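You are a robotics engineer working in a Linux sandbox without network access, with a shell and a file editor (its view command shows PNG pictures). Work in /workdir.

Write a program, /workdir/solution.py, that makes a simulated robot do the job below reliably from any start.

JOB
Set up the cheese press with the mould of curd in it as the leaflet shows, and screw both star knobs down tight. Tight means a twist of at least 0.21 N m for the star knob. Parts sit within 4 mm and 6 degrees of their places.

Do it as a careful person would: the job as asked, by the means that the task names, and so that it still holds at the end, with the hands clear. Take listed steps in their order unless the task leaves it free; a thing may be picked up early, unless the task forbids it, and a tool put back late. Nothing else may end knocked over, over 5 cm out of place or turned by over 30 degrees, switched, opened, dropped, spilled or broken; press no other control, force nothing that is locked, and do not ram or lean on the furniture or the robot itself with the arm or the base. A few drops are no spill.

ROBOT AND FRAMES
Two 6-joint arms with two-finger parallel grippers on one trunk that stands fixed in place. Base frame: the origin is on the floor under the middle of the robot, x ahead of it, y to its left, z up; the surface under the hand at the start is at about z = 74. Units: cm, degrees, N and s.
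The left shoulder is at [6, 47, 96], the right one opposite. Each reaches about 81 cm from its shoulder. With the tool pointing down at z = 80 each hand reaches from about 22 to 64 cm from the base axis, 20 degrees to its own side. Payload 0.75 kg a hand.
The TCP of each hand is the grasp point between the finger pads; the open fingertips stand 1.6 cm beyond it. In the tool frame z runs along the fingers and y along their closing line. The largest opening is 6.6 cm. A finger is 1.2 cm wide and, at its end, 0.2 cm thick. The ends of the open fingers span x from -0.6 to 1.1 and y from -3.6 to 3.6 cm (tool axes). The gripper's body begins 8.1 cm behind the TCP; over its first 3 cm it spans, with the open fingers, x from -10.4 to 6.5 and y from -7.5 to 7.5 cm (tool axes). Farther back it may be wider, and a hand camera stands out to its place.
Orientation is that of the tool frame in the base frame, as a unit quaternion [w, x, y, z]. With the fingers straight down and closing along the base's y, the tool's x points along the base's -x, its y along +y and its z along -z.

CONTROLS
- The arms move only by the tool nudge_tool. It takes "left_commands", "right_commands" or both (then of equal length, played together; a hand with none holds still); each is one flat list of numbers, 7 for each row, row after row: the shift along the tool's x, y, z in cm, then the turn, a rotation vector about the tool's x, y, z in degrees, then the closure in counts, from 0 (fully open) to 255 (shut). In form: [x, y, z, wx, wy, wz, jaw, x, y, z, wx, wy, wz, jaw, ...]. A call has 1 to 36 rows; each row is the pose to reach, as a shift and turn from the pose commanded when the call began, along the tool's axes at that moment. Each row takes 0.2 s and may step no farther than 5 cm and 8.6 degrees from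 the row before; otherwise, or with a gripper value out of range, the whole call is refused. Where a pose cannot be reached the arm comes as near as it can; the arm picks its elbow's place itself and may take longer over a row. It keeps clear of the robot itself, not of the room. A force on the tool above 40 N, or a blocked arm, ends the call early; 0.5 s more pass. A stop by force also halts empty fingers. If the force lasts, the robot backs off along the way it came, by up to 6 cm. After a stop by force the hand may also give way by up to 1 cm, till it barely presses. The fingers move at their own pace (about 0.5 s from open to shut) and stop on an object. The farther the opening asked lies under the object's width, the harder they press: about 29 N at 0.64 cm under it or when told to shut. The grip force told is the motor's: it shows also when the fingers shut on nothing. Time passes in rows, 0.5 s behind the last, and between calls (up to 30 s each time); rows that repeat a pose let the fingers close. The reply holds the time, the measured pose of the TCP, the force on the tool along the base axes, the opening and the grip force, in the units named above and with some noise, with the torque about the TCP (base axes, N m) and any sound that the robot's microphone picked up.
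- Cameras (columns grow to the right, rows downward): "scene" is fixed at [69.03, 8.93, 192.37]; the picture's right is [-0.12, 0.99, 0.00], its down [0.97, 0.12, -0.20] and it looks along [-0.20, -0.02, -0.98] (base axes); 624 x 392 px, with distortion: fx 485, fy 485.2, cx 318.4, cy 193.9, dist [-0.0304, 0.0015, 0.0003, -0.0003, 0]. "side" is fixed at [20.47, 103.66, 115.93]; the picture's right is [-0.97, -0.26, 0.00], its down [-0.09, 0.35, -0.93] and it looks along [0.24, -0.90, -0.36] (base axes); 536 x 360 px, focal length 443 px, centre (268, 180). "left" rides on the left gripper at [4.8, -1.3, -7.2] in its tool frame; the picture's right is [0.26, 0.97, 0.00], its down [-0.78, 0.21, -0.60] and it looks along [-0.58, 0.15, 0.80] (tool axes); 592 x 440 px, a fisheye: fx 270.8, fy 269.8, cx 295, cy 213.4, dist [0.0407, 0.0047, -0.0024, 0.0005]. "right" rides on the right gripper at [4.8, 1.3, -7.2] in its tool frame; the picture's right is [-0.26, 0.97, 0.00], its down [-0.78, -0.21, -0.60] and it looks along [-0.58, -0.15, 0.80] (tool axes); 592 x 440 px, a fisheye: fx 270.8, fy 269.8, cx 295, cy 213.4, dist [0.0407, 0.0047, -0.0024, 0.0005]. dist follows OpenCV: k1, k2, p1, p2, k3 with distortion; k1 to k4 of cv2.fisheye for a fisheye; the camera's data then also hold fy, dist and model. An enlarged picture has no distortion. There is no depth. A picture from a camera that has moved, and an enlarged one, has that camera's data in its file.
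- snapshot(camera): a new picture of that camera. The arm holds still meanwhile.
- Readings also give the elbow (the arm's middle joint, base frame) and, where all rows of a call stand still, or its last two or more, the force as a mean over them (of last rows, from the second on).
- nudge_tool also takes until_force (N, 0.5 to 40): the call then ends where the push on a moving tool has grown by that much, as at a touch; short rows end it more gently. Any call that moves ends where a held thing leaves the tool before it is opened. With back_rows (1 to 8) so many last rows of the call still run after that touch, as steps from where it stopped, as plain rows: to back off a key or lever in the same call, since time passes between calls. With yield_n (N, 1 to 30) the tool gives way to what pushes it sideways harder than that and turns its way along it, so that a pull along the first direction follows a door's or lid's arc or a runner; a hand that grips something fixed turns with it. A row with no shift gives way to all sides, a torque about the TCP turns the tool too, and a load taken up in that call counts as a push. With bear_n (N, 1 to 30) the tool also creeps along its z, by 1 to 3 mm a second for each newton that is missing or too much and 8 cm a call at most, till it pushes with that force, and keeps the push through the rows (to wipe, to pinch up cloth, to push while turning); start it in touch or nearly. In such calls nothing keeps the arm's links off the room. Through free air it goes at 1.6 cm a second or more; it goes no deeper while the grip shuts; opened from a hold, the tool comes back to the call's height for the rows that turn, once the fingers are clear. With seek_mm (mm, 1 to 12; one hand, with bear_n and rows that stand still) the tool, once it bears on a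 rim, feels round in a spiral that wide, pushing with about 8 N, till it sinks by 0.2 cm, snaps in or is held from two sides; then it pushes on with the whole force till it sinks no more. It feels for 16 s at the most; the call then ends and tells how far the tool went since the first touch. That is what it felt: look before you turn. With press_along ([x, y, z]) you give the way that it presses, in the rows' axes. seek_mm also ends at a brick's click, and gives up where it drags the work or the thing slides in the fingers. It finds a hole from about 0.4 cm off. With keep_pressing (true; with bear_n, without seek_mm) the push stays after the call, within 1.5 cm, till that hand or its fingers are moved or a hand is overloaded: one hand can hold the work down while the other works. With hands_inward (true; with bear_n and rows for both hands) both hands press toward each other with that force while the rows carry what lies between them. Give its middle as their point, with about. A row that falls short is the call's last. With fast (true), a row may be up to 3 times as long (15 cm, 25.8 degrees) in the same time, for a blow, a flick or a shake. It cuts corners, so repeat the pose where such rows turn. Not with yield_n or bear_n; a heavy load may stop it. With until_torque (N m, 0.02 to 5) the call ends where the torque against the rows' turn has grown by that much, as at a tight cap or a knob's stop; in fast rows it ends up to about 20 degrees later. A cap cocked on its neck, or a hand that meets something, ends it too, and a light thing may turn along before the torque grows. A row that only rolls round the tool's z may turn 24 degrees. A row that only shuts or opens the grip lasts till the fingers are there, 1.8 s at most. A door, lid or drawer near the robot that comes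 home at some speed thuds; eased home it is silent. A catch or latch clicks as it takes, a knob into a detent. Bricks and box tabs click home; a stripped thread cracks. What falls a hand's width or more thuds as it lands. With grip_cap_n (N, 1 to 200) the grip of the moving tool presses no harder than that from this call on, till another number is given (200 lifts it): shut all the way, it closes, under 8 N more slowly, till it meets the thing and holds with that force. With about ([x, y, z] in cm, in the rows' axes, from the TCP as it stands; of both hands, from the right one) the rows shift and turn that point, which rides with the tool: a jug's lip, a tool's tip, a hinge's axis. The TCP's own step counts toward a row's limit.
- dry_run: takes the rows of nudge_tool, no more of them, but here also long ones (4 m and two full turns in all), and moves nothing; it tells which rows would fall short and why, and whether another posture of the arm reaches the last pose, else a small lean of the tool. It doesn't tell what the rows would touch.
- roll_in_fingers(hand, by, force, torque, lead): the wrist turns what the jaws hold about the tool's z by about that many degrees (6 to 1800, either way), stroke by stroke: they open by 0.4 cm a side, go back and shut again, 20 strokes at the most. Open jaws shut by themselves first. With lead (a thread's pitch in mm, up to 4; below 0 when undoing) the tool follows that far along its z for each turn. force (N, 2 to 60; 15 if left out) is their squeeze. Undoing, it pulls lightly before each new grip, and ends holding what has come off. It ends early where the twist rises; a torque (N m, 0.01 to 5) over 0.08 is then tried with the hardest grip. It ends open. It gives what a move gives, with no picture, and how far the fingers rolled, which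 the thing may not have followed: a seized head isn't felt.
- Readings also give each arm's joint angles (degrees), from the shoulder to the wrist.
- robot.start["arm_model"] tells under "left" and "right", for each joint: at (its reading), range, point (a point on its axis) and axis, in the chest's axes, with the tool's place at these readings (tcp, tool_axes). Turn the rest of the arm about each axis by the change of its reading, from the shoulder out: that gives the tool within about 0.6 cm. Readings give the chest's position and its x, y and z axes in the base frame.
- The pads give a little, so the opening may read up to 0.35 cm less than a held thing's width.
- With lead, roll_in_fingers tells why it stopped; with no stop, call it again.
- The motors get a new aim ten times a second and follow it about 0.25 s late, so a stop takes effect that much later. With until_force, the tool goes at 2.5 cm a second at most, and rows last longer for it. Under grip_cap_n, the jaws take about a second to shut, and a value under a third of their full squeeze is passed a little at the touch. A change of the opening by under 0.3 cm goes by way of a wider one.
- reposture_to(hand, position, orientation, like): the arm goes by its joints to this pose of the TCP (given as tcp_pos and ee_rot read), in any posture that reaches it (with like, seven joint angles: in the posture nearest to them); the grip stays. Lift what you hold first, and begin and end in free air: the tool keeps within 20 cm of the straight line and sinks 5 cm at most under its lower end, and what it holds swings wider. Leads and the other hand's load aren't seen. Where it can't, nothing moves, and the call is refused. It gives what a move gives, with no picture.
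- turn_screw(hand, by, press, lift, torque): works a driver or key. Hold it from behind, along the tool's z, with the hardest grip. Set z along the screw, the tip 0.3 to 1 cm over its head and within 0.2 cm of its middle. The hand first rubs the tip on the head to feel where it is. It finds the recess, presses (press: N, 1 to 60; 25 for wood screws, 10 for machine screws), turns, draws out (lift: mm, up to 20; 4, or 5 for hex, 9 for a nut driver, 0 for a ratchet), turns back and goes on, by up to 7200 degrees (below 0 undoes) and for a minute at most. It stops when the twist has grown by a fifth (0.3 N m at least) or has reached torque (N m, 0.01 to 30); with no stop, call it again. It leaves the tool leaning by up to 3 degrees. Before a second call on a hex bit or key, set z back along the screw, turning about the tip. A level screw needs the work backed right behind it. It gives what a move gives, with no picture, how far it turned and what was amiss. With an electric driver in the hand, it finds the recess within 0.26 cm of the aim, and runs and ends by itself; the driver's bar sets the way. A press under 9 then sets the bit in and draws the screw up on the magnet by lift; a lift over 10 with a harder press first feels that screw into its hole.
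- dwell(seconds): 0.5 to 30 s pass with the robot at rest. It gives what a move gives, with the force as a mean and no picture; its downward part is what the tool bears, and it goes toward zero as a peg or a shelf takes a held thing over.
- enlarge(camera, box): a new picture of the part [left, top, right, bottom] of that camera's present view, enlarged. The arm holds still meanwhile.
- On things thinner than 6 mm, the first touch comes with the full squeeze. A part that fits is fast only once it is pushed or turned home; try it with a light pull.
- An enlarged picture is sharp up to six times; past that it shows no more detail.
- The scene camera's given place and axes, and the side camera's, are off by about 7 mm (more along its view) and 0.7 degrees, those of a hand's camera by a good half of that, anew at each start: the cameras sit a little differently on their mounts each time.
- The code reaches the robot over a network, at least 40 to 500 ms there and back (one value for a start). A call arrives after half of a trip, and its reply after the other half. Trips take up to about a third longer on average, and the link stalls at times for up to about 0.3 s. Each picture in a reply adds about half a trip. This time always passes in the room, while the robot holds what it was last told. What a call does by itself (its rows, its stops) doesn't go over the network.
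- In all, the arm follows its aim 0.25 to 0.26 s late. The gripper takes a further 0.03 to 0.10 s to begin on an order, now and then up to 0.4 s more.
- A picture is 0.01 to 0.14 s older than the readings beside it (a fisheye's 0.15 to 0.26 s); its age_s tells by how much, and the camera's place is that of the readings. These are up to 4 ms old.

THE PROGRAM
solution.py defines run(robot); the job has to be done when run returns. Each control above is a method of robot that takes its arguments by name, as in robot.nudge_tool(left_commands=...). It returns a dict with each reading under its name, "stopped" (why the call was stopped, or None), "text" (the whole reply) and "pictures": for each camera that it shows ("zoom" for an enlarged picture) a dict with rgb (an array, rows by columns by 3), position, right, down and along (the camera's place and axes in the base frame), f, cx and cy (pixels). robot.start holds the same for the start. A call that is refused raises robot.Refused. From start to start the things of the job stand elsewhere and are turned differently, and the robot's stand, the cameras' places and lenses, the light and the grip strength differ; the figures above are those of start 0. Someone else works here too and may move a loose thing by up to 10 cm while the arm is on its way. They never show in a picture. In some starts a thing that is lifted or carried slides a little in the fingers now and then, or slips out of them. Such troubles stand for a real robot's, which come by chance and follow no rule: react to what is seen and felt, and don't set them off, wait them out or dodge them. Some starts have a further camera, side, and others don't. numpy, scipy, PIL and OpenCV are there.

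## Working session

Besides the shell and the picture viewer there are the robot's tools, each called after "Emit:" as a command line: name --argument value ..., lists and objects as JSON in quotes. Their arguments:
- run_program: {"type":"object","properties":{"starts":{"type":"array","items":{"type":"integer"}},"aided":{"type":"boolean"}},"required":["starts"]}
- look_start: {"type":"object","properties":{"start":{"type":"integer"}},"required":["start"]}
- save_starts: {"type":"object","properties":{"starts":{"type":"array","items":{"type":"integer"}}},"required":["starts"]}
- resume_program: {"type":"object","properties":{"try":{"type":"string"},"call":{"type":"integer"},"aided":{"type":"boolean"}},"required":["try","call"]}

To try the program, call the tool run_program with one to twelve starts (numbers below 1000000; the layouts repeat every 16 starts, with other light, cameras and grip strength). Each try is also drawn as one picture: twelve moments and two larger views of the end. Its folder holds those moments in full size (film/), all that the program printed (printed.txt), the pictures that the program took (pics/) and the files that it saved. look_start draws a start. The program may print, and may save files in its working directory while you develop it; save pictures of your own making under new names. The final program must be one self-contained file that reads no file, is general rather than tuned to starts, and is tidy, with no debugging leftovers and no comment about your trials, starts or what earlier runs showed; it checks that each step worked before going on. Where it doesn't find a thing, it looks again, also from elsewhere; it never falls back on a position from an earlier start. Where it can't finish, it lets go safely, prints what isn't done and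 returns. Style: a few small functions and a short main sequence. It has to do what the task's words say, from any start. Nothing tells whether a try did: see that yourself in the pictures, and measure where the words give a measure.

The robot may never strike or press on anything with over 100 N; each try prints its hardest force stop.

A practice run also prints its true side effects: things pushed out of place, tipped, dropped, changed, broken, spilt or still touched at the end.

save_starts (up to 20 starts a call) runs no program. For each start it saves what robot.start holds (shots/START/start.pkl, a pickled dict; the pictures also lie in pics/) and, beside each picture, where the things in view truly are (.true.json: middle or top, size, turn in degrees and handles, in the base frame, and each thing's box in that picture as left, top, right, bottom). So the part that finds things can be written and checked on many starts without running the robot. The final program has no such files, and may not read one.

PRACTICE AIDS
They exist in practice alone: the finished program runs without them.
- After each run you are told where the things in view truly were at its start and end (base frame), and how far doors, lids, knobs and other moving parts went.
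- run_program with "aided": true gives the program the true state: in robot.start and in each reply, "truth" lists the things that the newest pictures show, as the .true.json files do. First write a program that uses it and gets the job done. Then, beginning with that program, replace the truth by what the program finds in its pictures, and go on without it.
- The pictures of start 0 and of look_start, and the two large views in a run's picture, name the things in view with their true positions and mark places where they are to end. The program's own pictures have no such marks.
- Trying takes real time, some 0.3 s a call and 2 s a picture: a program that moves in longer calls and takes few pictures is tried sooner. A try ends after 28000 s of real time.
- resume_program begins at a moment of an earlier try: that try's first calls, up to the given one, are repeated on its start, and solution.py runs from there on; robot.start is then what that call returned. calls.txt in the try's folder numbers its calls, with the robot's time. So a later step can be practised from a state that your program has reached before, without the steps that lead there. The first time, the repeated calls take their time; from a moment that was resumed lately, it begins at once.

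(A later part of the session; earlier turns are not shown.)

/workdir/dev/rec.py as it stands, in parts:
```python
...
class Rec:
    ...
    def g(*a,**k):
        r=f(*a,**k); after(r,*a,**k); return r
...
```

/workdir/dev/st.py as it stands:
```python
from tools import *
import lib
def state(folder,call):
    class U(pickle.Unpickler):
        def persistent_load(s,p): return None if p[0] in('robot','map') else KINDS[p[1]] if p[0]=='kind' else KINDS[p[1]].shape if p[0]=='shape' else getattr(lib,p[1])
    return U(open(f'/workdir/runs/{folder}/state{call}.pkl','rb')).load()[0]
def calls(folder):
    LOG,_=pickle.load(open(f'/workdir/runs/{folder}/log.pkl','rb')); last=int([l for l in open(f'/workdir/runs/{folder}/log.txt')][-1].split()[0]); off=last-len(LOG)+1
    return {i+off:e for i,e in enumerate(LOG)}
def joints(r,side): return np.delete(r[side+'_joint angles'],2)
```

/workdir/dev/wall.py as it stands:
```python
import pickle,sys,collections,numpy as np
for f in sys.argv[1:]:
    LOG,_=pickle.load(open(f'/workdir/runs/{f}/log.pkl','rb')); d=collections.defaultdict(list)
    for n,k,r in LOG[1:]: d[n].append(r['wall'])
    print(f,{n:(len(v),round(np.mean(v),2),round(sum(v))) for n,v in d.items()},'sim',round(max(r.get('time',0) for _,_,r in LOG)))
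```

```bash
cd /workdir; python3 dev/wall.py 021_start10 021_start13; cat > dev/probe.py <<'E'
import sys,re
for f in sys.argv[1:]:
    print('==',f); row=[]; n=0
    for l in open(f'/workdir/runs/{f}/log.txt'):
        w=l.split()
        if len(w)<2: continue
        if w[1]=='PROBE': row.append('%.0f/%.2f'%(float(w[2]),float(w[4])))
        elif w[1]=='STOPPED' and 'torque' in l: row.append('STOP')
        elif w[1]=='TEXT': row.append(l.strip())
        elif w[1]=='STROKE':
            n+=float(w[5])
            if row: print(' ',w[0],w[2][0],'lean',w[3],'step',w[5],'sum %.0f'%n,'w',w[7],' '.join(row)); row=[]
            last=w
        elif w[1]=='TRUTH' and n:
            k=re.findall(r"'knob', \[[^\]]*, ([\d.]+)\]",l); print('   z',k,'idle',last[8],end='')
        elif w[1]=='CHECKPOINT' and n: print(' |',w[3])
E
python3 dev/probe.py 021_start10 021_start12 021_start6 | cut -c1-260
```

```text
021_start10 {'reposture_to': (15, np.float64(1.79), 27), 'nudge_tool': (974, np.float64(2.3), 2244), 'enlarge': (62, np.float64(1.99), 123), 'snapshot': (92, np.float64(1.82), 168)} sim 1808
021_start13 {'reposture_to': (17, np.float64(1.86), 32), 'nudge_tool': (948, np.float64(2.32), 2198), 'enlarge': (64, np.float64(2.09), 134), 'snapshot': (97, np.float64(1.86), 181)} sim 1676
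== 021_start10
   z ['96.6'] idle 0.05   z ['96.6'] idle 0.05 | round
   z ['96.5'] idle 0.08   z ['96.5'] idle 0.08 | round
  862 l lean 20.0 step 1.93 sum 4229 w 3.1 STOP -17/0.53
  881 r lean 10.0 step 14.65 sum 4361 w 3.11 STOP 91/0.44 89/0.56
   z ['96.4'] idle 0.56   z ['96.4'] idle 0.56 | round
  906 l lean 20.0 step 2.15 sum 4410 w 3.11 STOP -17/0.55
  935 r lean 10.0 step 48.14 sum 4458 w 3.09 STOP 24/0.45 21/0.47 19/0.36 15/0.33 13/0.28 11/0.25 8/0.25 5/0.20 3/0.31 1/0.47 -1/0.58
   z ['96.4'] idle 0.58   z ['96.4'] idle 0.58 | more
  975 l lean 20.0 step 40.39 sum 4546 w 3.16 STOP -18/0.51 -20/0.51 -22/0.45 -25/0.44 -28/0.41 -31/0.31 -33/0.28 -36/0.24 -39/0.20 -41/0.21 -43/0.35 -45/0.45 -47/0.62 -50/0.40 -53/0.38 -55/0.38
  988 l lean 20.0 step 19.38 sum 4565 w 3.09 STOP -59/0.18 -61/0.19 -63/0.26 -66/0.19 -69/0.12 -71/0.28 -73/0.43 -75/0.49
  1009 l lean 20.0 step 40.33 sum 4605 w 3.17 STOP -17/0.51 -20/0.52 -22/0.53 -25/0.49 -28/0.42 -30/0.39 -33/0.31 -36/0.24 -39/0.12 -41/0.23 -43/0.37 -45/0.51 -48/0.47 -50/0.52 -53/0.45 -55/0.44
  1014 l lean 20.0 step 19.89 sum 4625 w 3.1 STOP
  1057 r lean 10.0 step 55.73 sum 4741 w 3.15 STOP 29/0.47 28/0.58 25/0.46 22/0.39 19/0.39 17/0.35 14/0.31 12/0.24 9/0.26 6/0.17 4/0.24 2/0.31 -0/0.43 -2/0.56 -5/0.54 -8/0.42
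  1078 r lean 10.0 step 41.69 sum 4782 w 3.16 STOP 47/0.14 45/0.31 43/0.35 40/0.26 38/0.25 35/0.26 33/0.33 31/0.47 29/0.55 26/0.51 23/0.46 21/0.44 18/0.41 16/0.37 13/0.27 10/0.30
  1099 r lean 10.0 step 47.96 sum 4830 w 3.17 STOP 60/0.46 58/0.55 55/0.48 52/0.44 50/0.41 47/0.34 44/0.29 42/0.29 39/0.25 36/0.18 34/0.19 32/0.38 30/0.53 28/0.59 25/0.49 22/0.50
  1120 r lean 10.0 step 40.82 sum 4871 w 3.14 STOP 79/0.22 77/0.40 74/0.29 72/0.30 69/0.28 66/0.15 64/0.25 62/0.43 60/0.55 58/0.61 55/0.53 52/0.44 50/0.35 47/0.37 44/0.37 42/0.24
  1141 r lean 10.0 step 49.23 sum 4920 w 3.13 STOP 90/0.54 88/0.54 85/0.53 82/0.43 80/0.45 77/0.42 75/0.32 72/0.35 69/0.28 66/0.09 64/0.21 62/0.36 60/0.49 58/0.59 55/0.48 52/0.51
   z ['96.4'] idle 0.51   z ['96.4'] idle 0.51 | more
== 021_start12
   z ['96.6'] idle 0.04   z ['96.6'] idle 0.04 | round
  671 r lean 0.0 step 97.27 sum 3342 w 3.07 STOP -0/0.37 -3/0.39 -5/0.42 -8/0.42 -10/0.34 -13/0.33 -16/0.21 -18/0.31 -20/0.39 -22/0.46 -25/0.56
  689 r lean 20.0 step 23.77 sum 3420 w 3.1 STOP 38/0.35 35/0.51
   z ['96.6'] idle 0.51   z ['96.6'] idle 0.51 | round
  705 r lean 0.0 step 121.08 sum 3541 w 3.16 STOP -67/0.46 -70/0.48 -72/0.51
  722 r lean 20.0 step 2.17 sum 3595 w 3.1 STOP 57/0.52
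   z ['96.6'] idle 0.52   z ['96.6'] idle 0.52 | more
  751 r lean 0.0 step 40.6 sum 3636 w 3.14 STOP 41/0.38 38/0.34 36/0.32 32/0.22 30/0.28 28/0.37 26/0.51 24/0.59 21/0.54 19/0.54 16/0.50 14/0.45 11/0.42 8/0.41 6/0.33 3/0.30
  772 r lean 0.0 step 45.74 sum 3682 w 3.1 STOP 54/0.41 52/0.56 50/0.68 47/0.56 45/0.52 42/0.52 40/0.44 37/0.46 34/0.41 32/0.35 29/0.31 26/0.21 24/0.29 22/0.44 20/0.55 17/0.64
  793 r lean 0.0 step 38.67 sum 3720 w 3.18 STOP 76/0.52 74/0.54 71/0.56 69/0.49 66/0.43 63/0.42 61/0.39 58/0.33 56/0.35 53/0.20 51/0.34 49/0.45 46/0.57 44/0.62 42/0.55 39/0.48
  814 r lean 0.0 step 40.73 sum 3761 w 3.15 STOP 36/0.46 33/0.44 30/0.37 28/0.34 25/0.34 23/0.29 20/0.32 18/0.35 16/0.50 14/0.60 11/0.57 9/0.55 6/0.50 3/0.52 1/0.44 -2/0.40
  835 r lean 0.0 step 50.74 sum 3812 w 3.14 STOP 44/0.50 42/0.61 40/0.64 37/0.56 34/0.51 32/0.49 29/0.40 27/0.41 24/0.35 21/0.30 18/0.23 16/0.29 14/0.42 12/0.49 10/0.66 7/0.57
  868 r lean 20.0 step 39.57 sum 3897 w 3.13 STOP 57/0.50 55/0.53 53/0.54 50/0.53 48/0.47 45/0.52 42/0.46 39/0.47 37/0.42 34/0.33 31/0.17 29/0.22 27/0.31 25/0.45 23/0.47 20/0.50
  881 r lean 20.0 step 20.05 sum 3917 w 3.09 STOP 17/0.40 15/0.41 13/0.45 10/0.43 8/0.42 5/0.37 2/0.27 -0/0.32
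  902 r lean 20.0 step 43.37 sum 3960 w 3.12 STOP 53/0.44 51/0.56 49/0.65 46/0.54 44/0.53 41/0.48 39/0.47 36/0.33 33/0.41 30/0.36 28/0.19 25/0.25 23/0.28 21/0.37 19/0.51 16/0.59
  915 r lean 20.0 step 14.62 sum 3975 w 3.2 STOP 14/0.47 12/0.48 9/0.47 7/0.46 4/0.42 2/0.44
  936 r lean 20.0 step 41.76 sum 4016 w 3.13 STOP 57/0.35 55/0.34 52/0.31 50/0.38 48/0.52 46/0.59 43/0.58 41/0.56 38/0.50 35/0.50 33/0.44 30/0.40 28/0.33 24/0.23 22/0.24 20/0.28
   z ['96.6'] idle 0.28   z ['96.6'] idle 0.28 | more
== 021_start6
   z ['96.6'] idle 0.07   z ['96.6'] idle 0.07 | round
   z ['96.5'] idle 0.1   z ['96.5'] idle 0.1 | round
  669 r lean 0.0 step 75.94 sum 4217 w 3.08 STOP 13/0.23 12/0.70
  695 r lean 25.0 step 4.65 sum 4399 w 3.09 STOP 57/0.49 55/0.65
   z ['96.4'] idle 0.65   z ['96.4'] idle 0.65 | round
```

```bash
cd /workdir; cat > dev/stack.py <<'E'
from st import *
for f in sys.argv[1:]:
    C=calls(f); last=None; print('==',f)
    first=[int(l.split()[0]) for l in open(f'/workdir/runs/{f}/log.txt') if ' PULL ' in l][-1]
    for c,(n,k,r) in C.items():
        if c<first or 'truth' not in r: continue
        T=r['truth']; g=lambda name:sorted([t for t in T if name in t['name']],key=lambda t:t['centre'][0]+t['centre'][1])
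        row=' '.join('%s %s'%(name[:3],' '.join('%.1f'%t['centre'][2]+('/%d'%t['tilt'] if t['tilt'] else '') for t in g(name))) for name in ('knob','washer','spring','bar','block','follower','mould'))
        if row!=last and len(g('knob'))==2: print(c,row,[t['yaw'] for t in g('knob')]); last=row
    print('end',[t['yaw'] for t in g('knob')])
E
cd dev; python3 stack.py 021_start12 021_start10 | cut -c1-150; cd ..;  grep -h TRUTH runs/021_start12/log.txt | tail -8 | grep -o "^ *[0-9]*\|'knob[^)]*" | paste -sd' '; python3 dev/probe.py 021_start13 021_start14 | cut -c1-130 | head -24
```

```text
== 021_start12
484 kno 97.2 97.2 was 95.2 95.2 spr 93.4 93.4 bar 90.8 blo 86.9 fol 85.3 mou 81.9 [45.0, 165.0]
496 kno 97.1 97.2 was 95.2 95.2 spr 93.4 93.4 bar 90.8 blo 86.9 fol 85.3 mou 81.9 [-122.0, 165.0]
504 kno 97.0 97.2 was 95.2 95.2 spr 93.4 93.4 bar 90.8 blo 86.9 fol 85.3 mou 81.9 [-125.0, 165.0]
508 kno 96.9 97.2 was 95.2 95.2 spr 93.4 93.4 bar 90.8 blo 86.9 fol 85.3 mou 81.9 [52.0, 165.0]
516 kno 96.8 97.2 was 95.2 95.2 spr 93.4 93.4 bar 90.8 blo 86.9 fol 85.3 mou 81.9 [47.0, 165.0]
520 kno 96.7 97.2 was 95.2 95.2 spr 93.4 93.4 bar 90.8 blo 86.9 fol 85.3 mou 81.9 [-135.0, 165.0]
528 kno 96.6 97.2 was 95.2 95.2 spr 93.4 93.4 bar 90.8 blo 86.9 fol 85.3 mou 81.9 [-117.0, 165.0]
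548 kno 96.6 97.1 was 95.2 95.2 spr 93.4 93.4 bar 90.8 blo 86.9 fol 85.3 mou 81.9 [-138.0, 28.0]
564 kno 96.6 97.0 was 95.2 95.2 spr 93.4 93.4 bar 90.8 blo 86.9 fol 85.3 mou 81.9 [-138.0, 148.0]
584 kno 96.6 96.9 was 95.2 95.2 spr 93.4 93.4 bar 90.8 blo 86.9 fol 85.3 mou 81.9 [-138.0, -153.0]
604 kno 96.6 96.8 was 95.2 95.2 spr 93.4 93.4 bar 90.8 blo 86.9 fol 85.3 mou 81.9 [-138.0, -93.0]
624 kno 96.6 96.7 was 95.2 95.2 spr 93.4 93.4 bar 90.8 blo 86.9 fol 85.3 mou 81.9 [-138.0, -34.0]
644 kno 96.6 96.6 was 95.2 95.2 spr 93.4 93.4 bar 90.8 blo 86.9 fol 85.3 mou 81.9 [-138.0, 23.0]
end [118.0, -118.0]
== 021_start10
575 kno 97.2 97.2 was 95.1 95.1 spr 93.3 93.3 bar 90.7 blo 86.9 fol 85.3 mou 81.9 [-83.0, 112.0]
594 kno 97.2 97.1 was 95.1 95.1 spr 93.3 93.3 bar 90.7 blo 86.9 fol 85.3 mou 81.9 [-83.0, 12.0]
614 kno 97.2 97.0 was 95.1 95.1 spr 93.3 93.3 bar 90.7 blo 86.9 fol 85.3 mou 81.9 [-83.0, 70.0]
634 kno 97.2 96.9 was 95.1 95.1 spr 93.3 93.3 bar 90.7 blo 86.9 fol 85.3 mou 81.9 [-83.0, 127.0]
650 kno 97.2 96.8 was 95.1 95.1 spr 93.3 93.3 bar 90.7 blo 86.9 fol 85.3 mou 81.9 [-83.0, -117.0]
670 kno 97.2 96.7 was 95.1 95.1 spr 93.3 93.3 bar 90.7 blo 86.9 fol 85.3 mou 81.9 [-83.0, -61.0]
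690 kno 97.2 96.6 was 95.1 95.1 spr 93.3 93.3 bar 90.7 blo 86.9 fol 85.3 mou 81.9 [-83.0, -4.0]
710 kno 97.1 96.6 was 95.1 95.1 spr 93.3 93.3 bar 90.7 blo 86.9 fol 85.3 mou 81.9 [-167.0, -124.0]
723 kno 97.0 96.6 was 95.1 95.1 spr 93.3 93.3 bar 90.7 blo 86.9 fol 85.3 mou 81.9 [-174.0, -124.0]
731 kno 96.9 96.6 was 95.1 95.1 spr 93.3 93.3 bar 90.7 blo 86.9 fol 85.3 mou 81.9 [-55.0, -124.0]
743 kno 96.8 96.6 was 95.1 95.1 spr 93.3 93.3 bar 90.7 blo 86.9 fol 85.3 mou 81.9 [-61.0, -124.0]
751 kno 96.7 96.6 was 95.1 95.1 spr 93.3 93.3 bar 90.7 blo 86.9 fol 85.3 mou 81.9 [58.0, -124.0]
759 kno 96.6 96.6 was 95.1 95.1 spr 93.3 93.3 bar 90.7 blo 86.9 fol 85.3 mou 81.9 [177.0, -124.0]
791 kno 96.6 96.5 was 95.1 95.1 spr 93.3 93.3 bar 90.7 blo 86.9 fol 85.3 mou 81.9 [57.0, 73.0]
795 kno 96.6 96.5 was 95.2 95.1 spr 93.3 93.3 bar 90.7 blo 86.9 fol 85.3 mou 81.9 [57.0, 12.0]
799 kno 96.6 96.5 was 95.2 95.1 spr 93.3 93.2 bar 90.7 blo 86.9 fol 85.3 mou 81.9 [57.0, -49.0]
803 kno 96.6 96.5 was 95.2 95.1 spr 93.4 93.2 bar 90.7 blo 86.9 fol 85.3 mou 81.9 [57.0, -109.0]
823 kno 96.6 96.5 was 95.2 95.1 spr 93.3 93.2 bar 90.7 blo 86.9 fol 85.3 mou 81.9 [-48.0, -109.0]
827 kno 96.5 96.5 was 95.1 95.1 spr 93.3 93.2 bar 90.7 blo 86.9 fol 85.3 mou 81.9 [-168.0, -109.0]
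831 kno 96.5 96.5 was 95.1 95.1 spr 93.2 93.2 bar 90.6 blo 86.8 fol 85.2 mou 81.8 [72.0, -109.0]
832 kno 96.5 96.5 was 95.1 95.1 spr 93.2 93.2 bar 90.6 blo 86.8 fol 85.2 mou 81.9 [72.0, -109.0]
843 kno 96.5 96.5 was 95.1 95.1 spr 93.2 93.2 bar 90.6 blo 86.8 fol 85.2 mou 81.8 [72.0, -110.0]
848 kno 96.5 96.4 was 95.1 95.0 spr 93.2 93.2 bar 90.6 blo 86.8 fol 85.2 mou 81.8 [72.0, 132.0]
874 kno 96.4 96.4 was 95.0 95.0 spr 93.2 93.2 bar 90.6 blo 86.8 fol 85.2 mou 81.8 [-43.0, 62.0]
end [-43.0, 62.0]
650 'knob', [31.4, -14.3, 96.6], -138.0, 0 650 'knob', [51.4, -13.8, 96.6], -37.0, 0 691 'knob', [31.4, -14.3, 96.6], 142.0, 0 691 'knob', [51.4, -13.8, 96.6], -99.0, 0 724 'knob', [31.4, -14.3, 96.6], 133.0, 0 724 'knob', [51.4, -13.8, 96.6], -106.0, 0 938 'knob', [31.4, -14.3, 96.6], 118.0, 0 938 'knob', [51.4, -13.8, 96.6], -118.0, 0
== 021_start13
   z ['96.6'] idle 0.03   z ['96.6'] idle 0.03 | round
   z ['96.5'] idle 0.07   z ['96.5'] idle 0.07 | round
  858 r lean 55.0 step 55.47 sum 4205 w 3.12 STOP 18/0.58
  886 r lean 0.0 step 147.89 sum 4353 w 3.17 STOP -23/0.16 -25/0.21 -28/0.23 -30/0.19 -33/0.24 -35/0.19 -38/0.21 -40/0.19 -43/0.18
  898 r lean 0.0 step 33.65 sum 4386 w 3.09 STOP 40/0.37 37/0.34 35/0.31 32/0.21 30/0.34 28/0.48 26/0.52
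   z ['96.4'] idle 0.52   z ['96.4'] idle 0.52 | round
  917 r lean 55.0 step 16.87 sum 4403 w 3.1 STOP 36/0.20 34/0.23 32/0.15 29/0.08 27/0.27 25/0.36 23/0.54
  941 r lean 0.0 step 47.69 sum 4451 w 3.07 STOP 22/0.19 21/0.50 18/0.47 16/0.44 13/0.42 10/0.38 8/0.40 5/0.34 2/0.27 0/0.35 -2/0.
   z ['96.4'] idle 0.59   z ['96.4'] idle 0.59 | more
  960 r lean 55.0 step 25.29 sum 4476 w 3.16 STOP 20/0.55 17/0.49 14/0.48
  970 r lean 55.0 step 57.99 sum 4534 w 3.17 STOP 23/0.37 21/0.50 19/0.53 16/0.51
  991 r lean 55.0 step 39.81 sum 4574 w 3.17 STOP 73/0.51 71/0.52 68/0.53 66/0.49 63/0.46 60/0.33 58/0.36 56/0.51 53/0.56 51/0.63 
  999 r lean 55.0 step 21.59 sum 4595 w 3.17 STOP 20/0.42 18/0.63 15/0.65
  1020 r lean 55.0 step 41.09 sum 4637 w 3.16 STOP 70/0.51 68/0.50 66/0.40 63/0.44 60/0.38 58/0.34 56/0.36 54/0.56 51/0.36 49/0.57
  1028 r lean 55.0 step 16.81 sum 4653 w 3.13 STOP 22/0.38 20/0.41 17/0.57
  1060 r lean 0.0 step 54.87 sum 4708 w 3.17 STOP 26/0.35 24/0.61 22/0.52 19/0.46 16/0.47 13/0.40 11/0.38 8/0.33 6/0.33 3/0.24 1/0
  1081 r lean 0.0 step 62.7 sum 4771 w 3.18 STOP 22/0.19 21/0.52 18/0.45 16/0.43 13/0.38 11/0.35 8/0.38 6/0.29 2/0.24 1/0.30 -2/0.
  1103 r lean 0.0 step 58.91 sum 4830 w 3.17 STOP 24/0.34 22/0.47 20/0.49 17/0.44 15/0.42 12/0.39 9/0.33 6/0.30 4/0.27 1/0.27 -1/0
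  1124 r lean 0.0 step 40.93 sum 4871 w 3.17 STOP 43/0.21 41/0.37 39/0.39 36/0.30 34/0.32 31/0.27 29/0.39 27/0.54 25/0.59 22/0.54 
   z ['96.4'] idle 0.36   z ['96.4'] idle 0.36 | more
== 021_start14
   z ['96.6'] idle 0.15   z ['96.6'] idle 0.15 | round
   z ['96.5'] idle 0.11   z ['96.5'] idle 0.11 | round
```

```bash
cd /workdir && ls && ls runs | tail -20 && wc -l src/*.py
```

```text
data
dev
pics
runs
shots
solution.py
src
start0
018_start11
018_start2
018_start4
018_start5
018_start8
019_start2
019_start4
019_start5
019_start8
020_start4
020_start5
020_start8
021_start1
021_start10
021_start12
021_start13
021_start14
021_start15
021_start6
021_start9
   85 src/a_geometry.py
  103 src/b_shapes.py
  149 src/c_parts.py
  162 src/d_vision.py
  132 src/e_table.py
  118 src/f_survey.py
  247 src/g_arm.py
  167 src/h_room.py
  190 src/i_plan.py
  123 src/j_skills.py
   53 src/k_screw.py
   33 src/l_main.py
 1562 total
```

```bash
cd /workdir && cat src/a_geometry.py src/b_shapes.py src/c_parts.py
```

```text
"""Sets up the cheese press as its leaflet shows and screws both star knobs tight.

Lengths are in cm and angles in degrees. A pose is a 4 x 4 matrix in the frame of a map of
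the table's wood grain, which also tells the hand cameras where they truly are.
"""
import itertools
from contextlib import suppress
from functools import cached_property, lru_cache

import cv2
import numpy as np
from numpy.linalg import inv, norm
from scipy.optimize import least_squares
from scipy.spatial.transform import Rotation

cv2.setNumThreads(1)
TABLE = 74.0
RANDOM = np.random.default_rng(0)


class Trouble(Exception):
    """A step did not work out."""


# ---------------------------------------------------------------- poses

def pose(place=(0, 0, 0), axes=np.eye(3)):
    place, axes = np.asarray(place, float), np.asarray(axes, float)
    T = np.zeros(np.broadcast_shapes(place.shape[:-1], axes.shape[:-2]) + (4, 4))
    T[..., :3, :3], T[..., :3, 3], T[..., 3, 3] = axes, place, 1
    return T


def shift(x=0, y=0, z=0):
    return pose(np.stack(np.broadcast_arrays(x, y, z), -1))


def turn(axis, angle):
    i, j = {"x": (1, 2), "y": (2, 0), "z": (0, 1)}[axis]
    angle = np.radians(angle)
    T = np.tile(np.eye(4), np.shape(angle) + (1, 1))
    T[..., i, i] = T[..., j, j] = np.cos(angle)
    T[..., j, i], T[..., i, j] = np.sin(angle), -np.sin(angle)
    return T


def motion(step):
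    """The pose for a shift and a rotation vector, six numbers in all."""
    step = np.asarray(step, float)
    return pose(step[..., :3], Rotation.from_rotvec(step[..., 3:], degrees=True).as_matrix())


def as_step(T):
    return np.concatenate([T[..., :3, 3], Rotation.from_matrix(T[..., :3, :3]).as_rotvec(degrees=True)], -1)


def between(A, B):
    """The step from pose A to pose B, along the axes of A."""
    return as_step(inv(A) @ B)


def carry(T, points):
    return points @ np.swapaxes(T[..., :3, :3], -1, -2) + (T[:3, 3] if T.ndim == 2 else T[:, None, :3, 3])


def heading(T):
    return np.degrees(np.arctan2(T[1, 0] - T[0, 1], T[0, 0] + T[1, 1]))


def slant(T):
    return np.degrees(np.arccos(np.clip(T[2, 2], -1, 1)))


def upright(T):
    return pose(T[:3, 3]) @ turn("z", heading(T))


def unit(v):
    return v / np.maximum(norm(v, axis=-1, keepdims=True), 1e-9)


def wrap(angle, period=360):
    return (angle + period / 2) % period - period / 2


# ---------------------------------------------------------------- shapes

class Shape:
    """Solids, which hide and obstruct, and the edges that a camera sees of them."""

    def __init__(self, spacing=0.5, detail=0.015):
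        self.spacing, self.detail = spacing, detail
        self.solids = np.zeros((0, 13), np.float32)
        self.edges = np.zeros((0, 7))
        self.points = np.zeros((0, 3))

    def wire(self, path, radius=0.0, seen=True):
        """An edge along a path, or both outlines of a round bar along it."""
        path = np.asarray(path, float)
        way = np.r_[0, np.cumsum(norm(np.diff(path, axis=0), axis=1))]
        count = max(2, int(way[-1] / self.spacing))
        at = (np.arange(count) + 0.5) / count * way[-1]
        along = lambda s: np.stack([np.interp(s, way, column) for column in path.T], -1)
        radii = np.interp(at, way, np.broadcast_to(radius, way.shape))
        samples = np.c_[along(at), unit(along(at + 0.02) - along(at - 0.02)), radii]
        self.points = np.r_[self.points, samples[:, :3]]
        if seen:
            self.edges = np.r_[self.edges, samples, samples[radii > 0] * [1, 1, 1, 1, 1, 1, -1]]
        return self

    def outline(self, x, y, z, a, b, r, seen=True):
        """A level rectangle with half sides a and b and corners of radius r."""
        angle = np.radians(np.arange(4)[:, None] * 90 + np.linspace(0.01, 89.99, 13)).ravel()
        c, s = np.cos(angle), np.sin(angle)
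        path = np.c_[x + np.sign(c) * (a - r) + r * c, y + np.sign(s) * (b - r) + r * s, z + 0 * c]
        return self.wire(np.r_[path, path[:1]], seen=seen)

    def taper(self, low, high, wall=0.0, seen="low high side"):
        """The solid between two outlines; with a wall it is hollow."""
        self.solids = np.r_[self.solids, np.float32([[*low, *high, wall]])]
        self.outline(*low, seen="low" in seen).outline(*high, seen="high" in seen)
        if wall:
            self.outline(*high[:3], *np.maximum(np.array(high[3:]) - wall, 0), seen="high" in seen)
        corners = {tuple((x + i * (a - r), y + j * (b - r), z) for x, y, z, a, b, r in (low, high))
                   for i in (-1, 1) for j in (-1, 1)}
        for corner in sorted(corners):
            self.wire(corner, (low[5], high[5]), seen="side" in seen)
        return self

    def box(self, a, b, z0, z1, r=0.0, at=(0, 0), **more):
        return self.taper((*at, z0, a, b, r), (*at, z1, a, b, r), **more)

    def round(self, r, z0, z1, top=None, at=(0, 0), **more):
        return self.taper((*at, z0, r, r, r), (*at, z1, *[top or r] * 3), **more)

    def ring(self, r, z, at=(0, 0)):
        return self.outline(*at, z, r, r, r)

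    @cached_property
    def middle(self):
        return (self.points.max(0) + self.points.min(0)) / 2

    @cached_property
    def half(self):
        return np.ptp(self.points, axis=0) / 2 + 0.2

    @cached_property
    def probes(self):
        """The outermost points, thinned out."""
        points = self.points[np.argsort(-norm(self.points - self.middle, axis=1))]
        return points[np.unique(points // 0.9, axis=0, return_index=True)[1]]

    def distance(self, points, within):
        """The distance of points from the solids, where it is less than `within`."""
        result = np.full(len(points), within, np.float32)
        near = np.all(abs(points - self.middle) < self.half + within, 1)
        px, py, pz = np.float32(points[near].T[:, :, None])
        low, high, wall = self.solids.T[:6, None], self.solids.T[6:12, None], self.solids[:, 12]
        x, y, _, a, b, r = low + np.clip((pz - low[2]) / (high[2] - low[2]), 0, 1) * (high - low)
        corner = lambda u, v: np.hypot(np.maximum(u, 0), np.maximum(v, 0)) + np.minimum(np.maximum(u, v), 0)
        side = corner(abs(px - x) - a + r, abs(py - y) - b + r) - r
        side = np.where(wall > 0, abs(side + wall / 2) - wall / 2, side)
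        result[near] = corner(side, np.maximum(low[2] - pz, pz - high[2])).min(1, initial=within)
        return result


def clearance(shape, poses, other, place, within):
    """The gaps between a shape at some poses and another shape, where they are less than `within`."""
    relative, gaps = inv(place) @ poses, np.full(len(poses), float(within))
    near = np.all(abs(carry(relative, shape.middle[None])[:, 0] - other.middle) < other.half + norm(shape.half) + within, 1)
    if near.any():
        for a, b, T in ((shape, other, relative[near]), (other, shape, inv(relative[near]))):
            found = b.distance(carry(T, a.probes).reshape(-1, 3), within).reshape(len(T), -1)
            gaps[near] = np.minimum(gaps[near], found.min(1))
    return gaps


def in_sight(points, eye, solids):
    """Which points no solid hides from the eye; solids are given as shape, pose and margin."""
    steps = np.minimum(0.9 * 1.09 ** np.arange(40) - 0.85, norm(eye - points, axis=1)[:, None] - 3.5)
    trace = points[:, None] + steps[..., None] * unit(eye - points)[:, None]
    free = np.ones(len(points), bool)
    for shape, place, margin in solids:
        gaps = shape.distance(carry(inv(place), trace[free].reshape(-1, 3)), margin + 0.1)
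        free[free] = gaps.reshape(-1, 40).min(1) > margin
    return free


# ---------------------------------------------------------------- the parts; x is the long side, z = 0 the foot

PLATE_TOP, ROD_TOP, ROD_SPAN = 2.95, 22.5, 10.0
SIDES = (-1, 1)


def base_shape():
    shape = Shape(0.4).box(12.97, 7.97, 0.4, PLATE_TOP, 0.2)
    for k in SIDES:
        at = (k * ROD_SPAN, 0)
        shape.round(0.89, PLATE_TOP, 3.4, at=at, seen="high side").round(0.37, 3.4, ROD_TOP - 0.1, at=at, seen="side")
        shape.round(0.37, ROD_TOP - 0.1, ROD_TOP, 0.31, at=at, seen="high")
        for at in ((4 * k, 5.95), (4 * k, -5.95), (7.45 * k, 0)):
            shape.round(0.4, PLATE_TOP, 3.6, at=at, seen="side").round(0.4, 3.6, 4.15, 0.12, at=at, seen="side high")
    return shape


def grid_shape():
    shape = Shape(0.4).box(6.55, 5.05, 0, 0.7)
    for k in SIDES:
        shape.box(0.22, 1.5, 0.7, 4.18, at=(5.88 * k, 0), seen="high side")
        for at in ((3.25 * k, 3.25), (3.25 * k, -3.25)):
            shape.round(0.4, 0.7, 1.4, at=at, seen="side").round(0.4, 1.4, 2.1, 0.1, at=at, seen="")
    for k in range(-4, 5, 2):
        shape.outline(1.1 * k, 0, 0.7, 0.195, 4.0, 0)
    return shape


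def knob_shape():
    shape = Shape(0.12).round(0.9, 0, 1.1, seen="low side").round(1.44, 1.1, 2.1, seen="")
    angle = np.radians(np.arange(0, 361, 5))
    rim = (1.6 + 0.142 * np.cos(6 * angle))[:, None] * np.c_[np.cos(angle), np.sin(angle)]
    for z in (1.1, 2.1):
        shape.wire(np.c_[rim, 0 * angle + z])
    for lobe in rim[:-1:12]:
        shape.round(0.45, 1.1, 2.1, at=lobe * (1 - 0.45 / 1.742), seen="")
    return shape


def spring_shape():
    shape = Shape(0.15, detail=0.035).round(0.75, 0.15, 3.1, wall=0.18, seen="side")
    angle = np.radians(np.arange(0, 361, 10))
    for z in (0.2, 3.07):
        shape.wire(np.c_[0.655 * np.cos(angle), 0.655 * np.sin(angle), 0 * angle + z], 0.095)
    return shape


def board_shape():
    shape = Shape(0.4).box(5.5, 8, 0, 0.8)
    for k in SIDES:
        shape.round(0.9, 0.8, 1.8, at=(2.5 * k, -0.5), seen="side")
        shape.round(0.36, 0.8, 2.4, at=(2.5 * k, -5.5), seen="side high")
    return shape


@lru_cache(maxsize=64)
def finger_shape(width):
    """The two fingers in the tool's frame, without their roots."""
    shape = Shape(0.25)
    for k in SIDES:
        shape.taper((-0.13, k * (width / 2 + 1.56), -3.5, 1.89, 1.0, 0), (0.35, k * (width / 2 + 0.05), 1.6, 0.5, 0.05, 0),
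                    seen="high side")
    return shape


@lru_cache(maxsize=64)
def palm_shape(width, side):
    """The roots of the fingers, the rail, the cameras and the wrist."""
    shape = Shape(1.0).box(2.4, 7.5, -11.1, -8.1).box(3.2, 3.2, -HAND - 2, -11.1, 1.5)
    for k in SIDES:
        shape.taper((0.1, k * (width / 2 + 1.9), -5.0, 2.6, 1.15, 0), (-0.1, k * (width / 2 + 1.56), -3.4, 1.95, 1.0, 0))
        shape.box(2.7, 1.15, -8.1, -5.0, 0.3, (0.15, k * (width / 2 + 1.9)))
    return shape.box(1.4, 1.3, -10.0, -7.1, at=(5.2, -1.4 if side == "left" else 1.4)).box(2.6, 2.3, -14, -8.1, at=(-7.9, 0))


HAND = 19.97
FOREARM_SHAPE = Shape(1.5).box(17, 3.2, -3.2, 3.2, 1.0, (15, 0))
BASE, GRID, KNOB, SPRING, BOARD = base_shape(), grid_shape(), knob_shape(), spring_shape(), board_shape()
PAN = Shape(0.4).box(6.96, 5.48, 0, 2.37, 0.6, wall=0.24, seen="low high").box(6.8, 5.3, 0, 0.25, 0.6, seen="")
MOULD = Shape(0.3).round(4.1, 0, 7.2, wall=0.32).round(3.75, 0, 5.1, seen="")
FOLLOWER = Shape(0.25).round(3.6, 0, 0.69).round(1.05, 0.69, 3.8, seen="high side").round(1.05, 3.8, 4, 0.92, seen="high")
BLOCK = Shape(0.25).round(2.4, 0, 5.55)
BAR = Shape(0.3).box(12, 2.01, 0, 1.97).ring(0.48, 1.97, (ROD_SPAN, 0)).ring(0.48, 1.97, (-ROD_SPAN, 0))
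WASHER = Shape(0.12).round(1.405, 0, 0.4).ring(0.57, 0.4)
LEAFLET = Shape(1.0).taper((9.6, 0, 0, 9.6, 21, 0), (13.6, 0, 26.5, 0.2, 21, 0), seen="low side")
STAND = Shape(2.0).box(9, 70, 0, 9.5, at=(9, 0))
SPINS = np.arange(0, 360, 15)


class Kind:
    """A kind of thing: its shape, its looks from above, and the ways to hold it.

    `period` is the turn after which it looks the same, 0 if it is round. `colour` is that of
    its `face` (half sides, corner radius, height) against the table.
    """

    def __init__(self, name, shape, period, colour, face, *ways):
        self.name, self.shape, self.period, self.colour, self.face = name, shape, period, colour, face
        self.holds = np.array(sum(ways, []), float)
        self.radius = norm(shape.half[:2]) if period > 60 else shape.half[0]


def holds(places, thick, beyond=0.8, effort=0):
    """Places for the pads (x, y, z, heading), where the thing is so thick and the fingertips reach so far beyond."""
    return [(*place, thick, beyond, effort) for place in places]


def all_round(height, spins=SPINS):
    return [(0, 0, height, spin) for spin in spins]


def along(xs, ys, height):
    return [(x, y, height, spin) for x in xs for y in ys for spin in (0, 180)]


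def across(xs, ys, height):
    return [(x, y, height, spin) for x in xs for y in ys for spin in (90, 270)]


KINDS = {kind.name: kind for kind in (
    Kind("base", BASE, 180, (-0.36, -0.34, 0.42), (13, 8, 0.2, PLATE_TOP)),
    Kind("leaflet", LEAFLET, 360, (0.35, -0.33, 0.42), (7, 21, 0, 6.2)),
    Kind("peg board", BOARD, 360, (-0.72, 0.02, -0.08), (5.5, 8, 0, 0.8)),
    Kind("draining grid", GRID, 180, (-0.42, -0.82, 0.77), (6.55, 5.05, 0, 0.7),
         holds(across([-5.88, 5.88], [0], 3.1), 0.5, 1.0), holds(across([-5.88, 5.88], [-0.7, 0.7], 3.2), 0.5, 0.7, 12),
         holds(along([-5.88, 5.88], [0], 3.3), 3.0, 0.8, 30)),
    Kind("follower", FOLLOWER, 0, (-0.44, -0.98, 0.85), (3.6, 3.6, 3.6, 0.7), holds(all_round(3.0), 2.2)),
    Kind("whey pan", PAN, 180, (0.25, -0.29, 0.3), (7, 5.5, 0.6, 2.0),
         holds(along([-3, 0, 3], [-5.36, 5.36], 1.75) + across([-6.85, 6.85], [-2.5, 0, 2.5], 1.75), 0.3)),
    Kind("cross bar", BAR, 180, (0.23, -0.2, 0.14), (12, 2, 0, 2), holds(along(range(-6, 7, 2), [0], 1.3), 4.0, 0.7)),
    Kind("mould", MOULD, 0, (0.08, -0.34, 0.25), (4.1, 4.1, 4.1, 4.2),
         holds([(3.95 * np.cos(np.radians(a)), 3.95 * np.sin(np.radians(a)), 6.55, a + 90 * k) for a in SPINS for k in SIDES], 0.3)),
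    Kind("pressing block", BLOCK, 0, (0.28, -0.21, 0.19), (2.4, 2.4, 2.4, 4.2),
         holds(all_round(4.2), 4.8, 1.0), holds(all_round(4.9), 4.8, 0.4, 15)),
    Kind("star knob", KNOB, 60, (-1.08, -0.23, 0.35), (1.5, 1.5, 1.5, 2.1), holds(all_round(1.6, range(0, 360, 60)), 3.1, 0.6)),
    Kind("washer", WASHER, 0, (-0.45, -0.09, -0.8), (1.4, 1.4, 1.4, 0.5),
         holds(all_round(0.2), 2.8, 0.5), holds(all_round(0.15), 2.8, 0.0, 10)),
    Kind("spring", SPRING, 0, (0.0, -0.27, 0.35), (0.8, 0.8, 0.8, 1.7),
         holds(all_round(2.2), 1.6), holds(all_round(2.6), 1.6, 0.6, 15)))}


class Thing:
    """One thing in the room; it is `seated` once it has its place in the press."""

    def __init__(self, kind, place):
        self.kind, self.name, self.shape, self.pose = kind, kind.name, kind.shape, place
        self.seated, self.entry = kind.name == "base", 0.0
```

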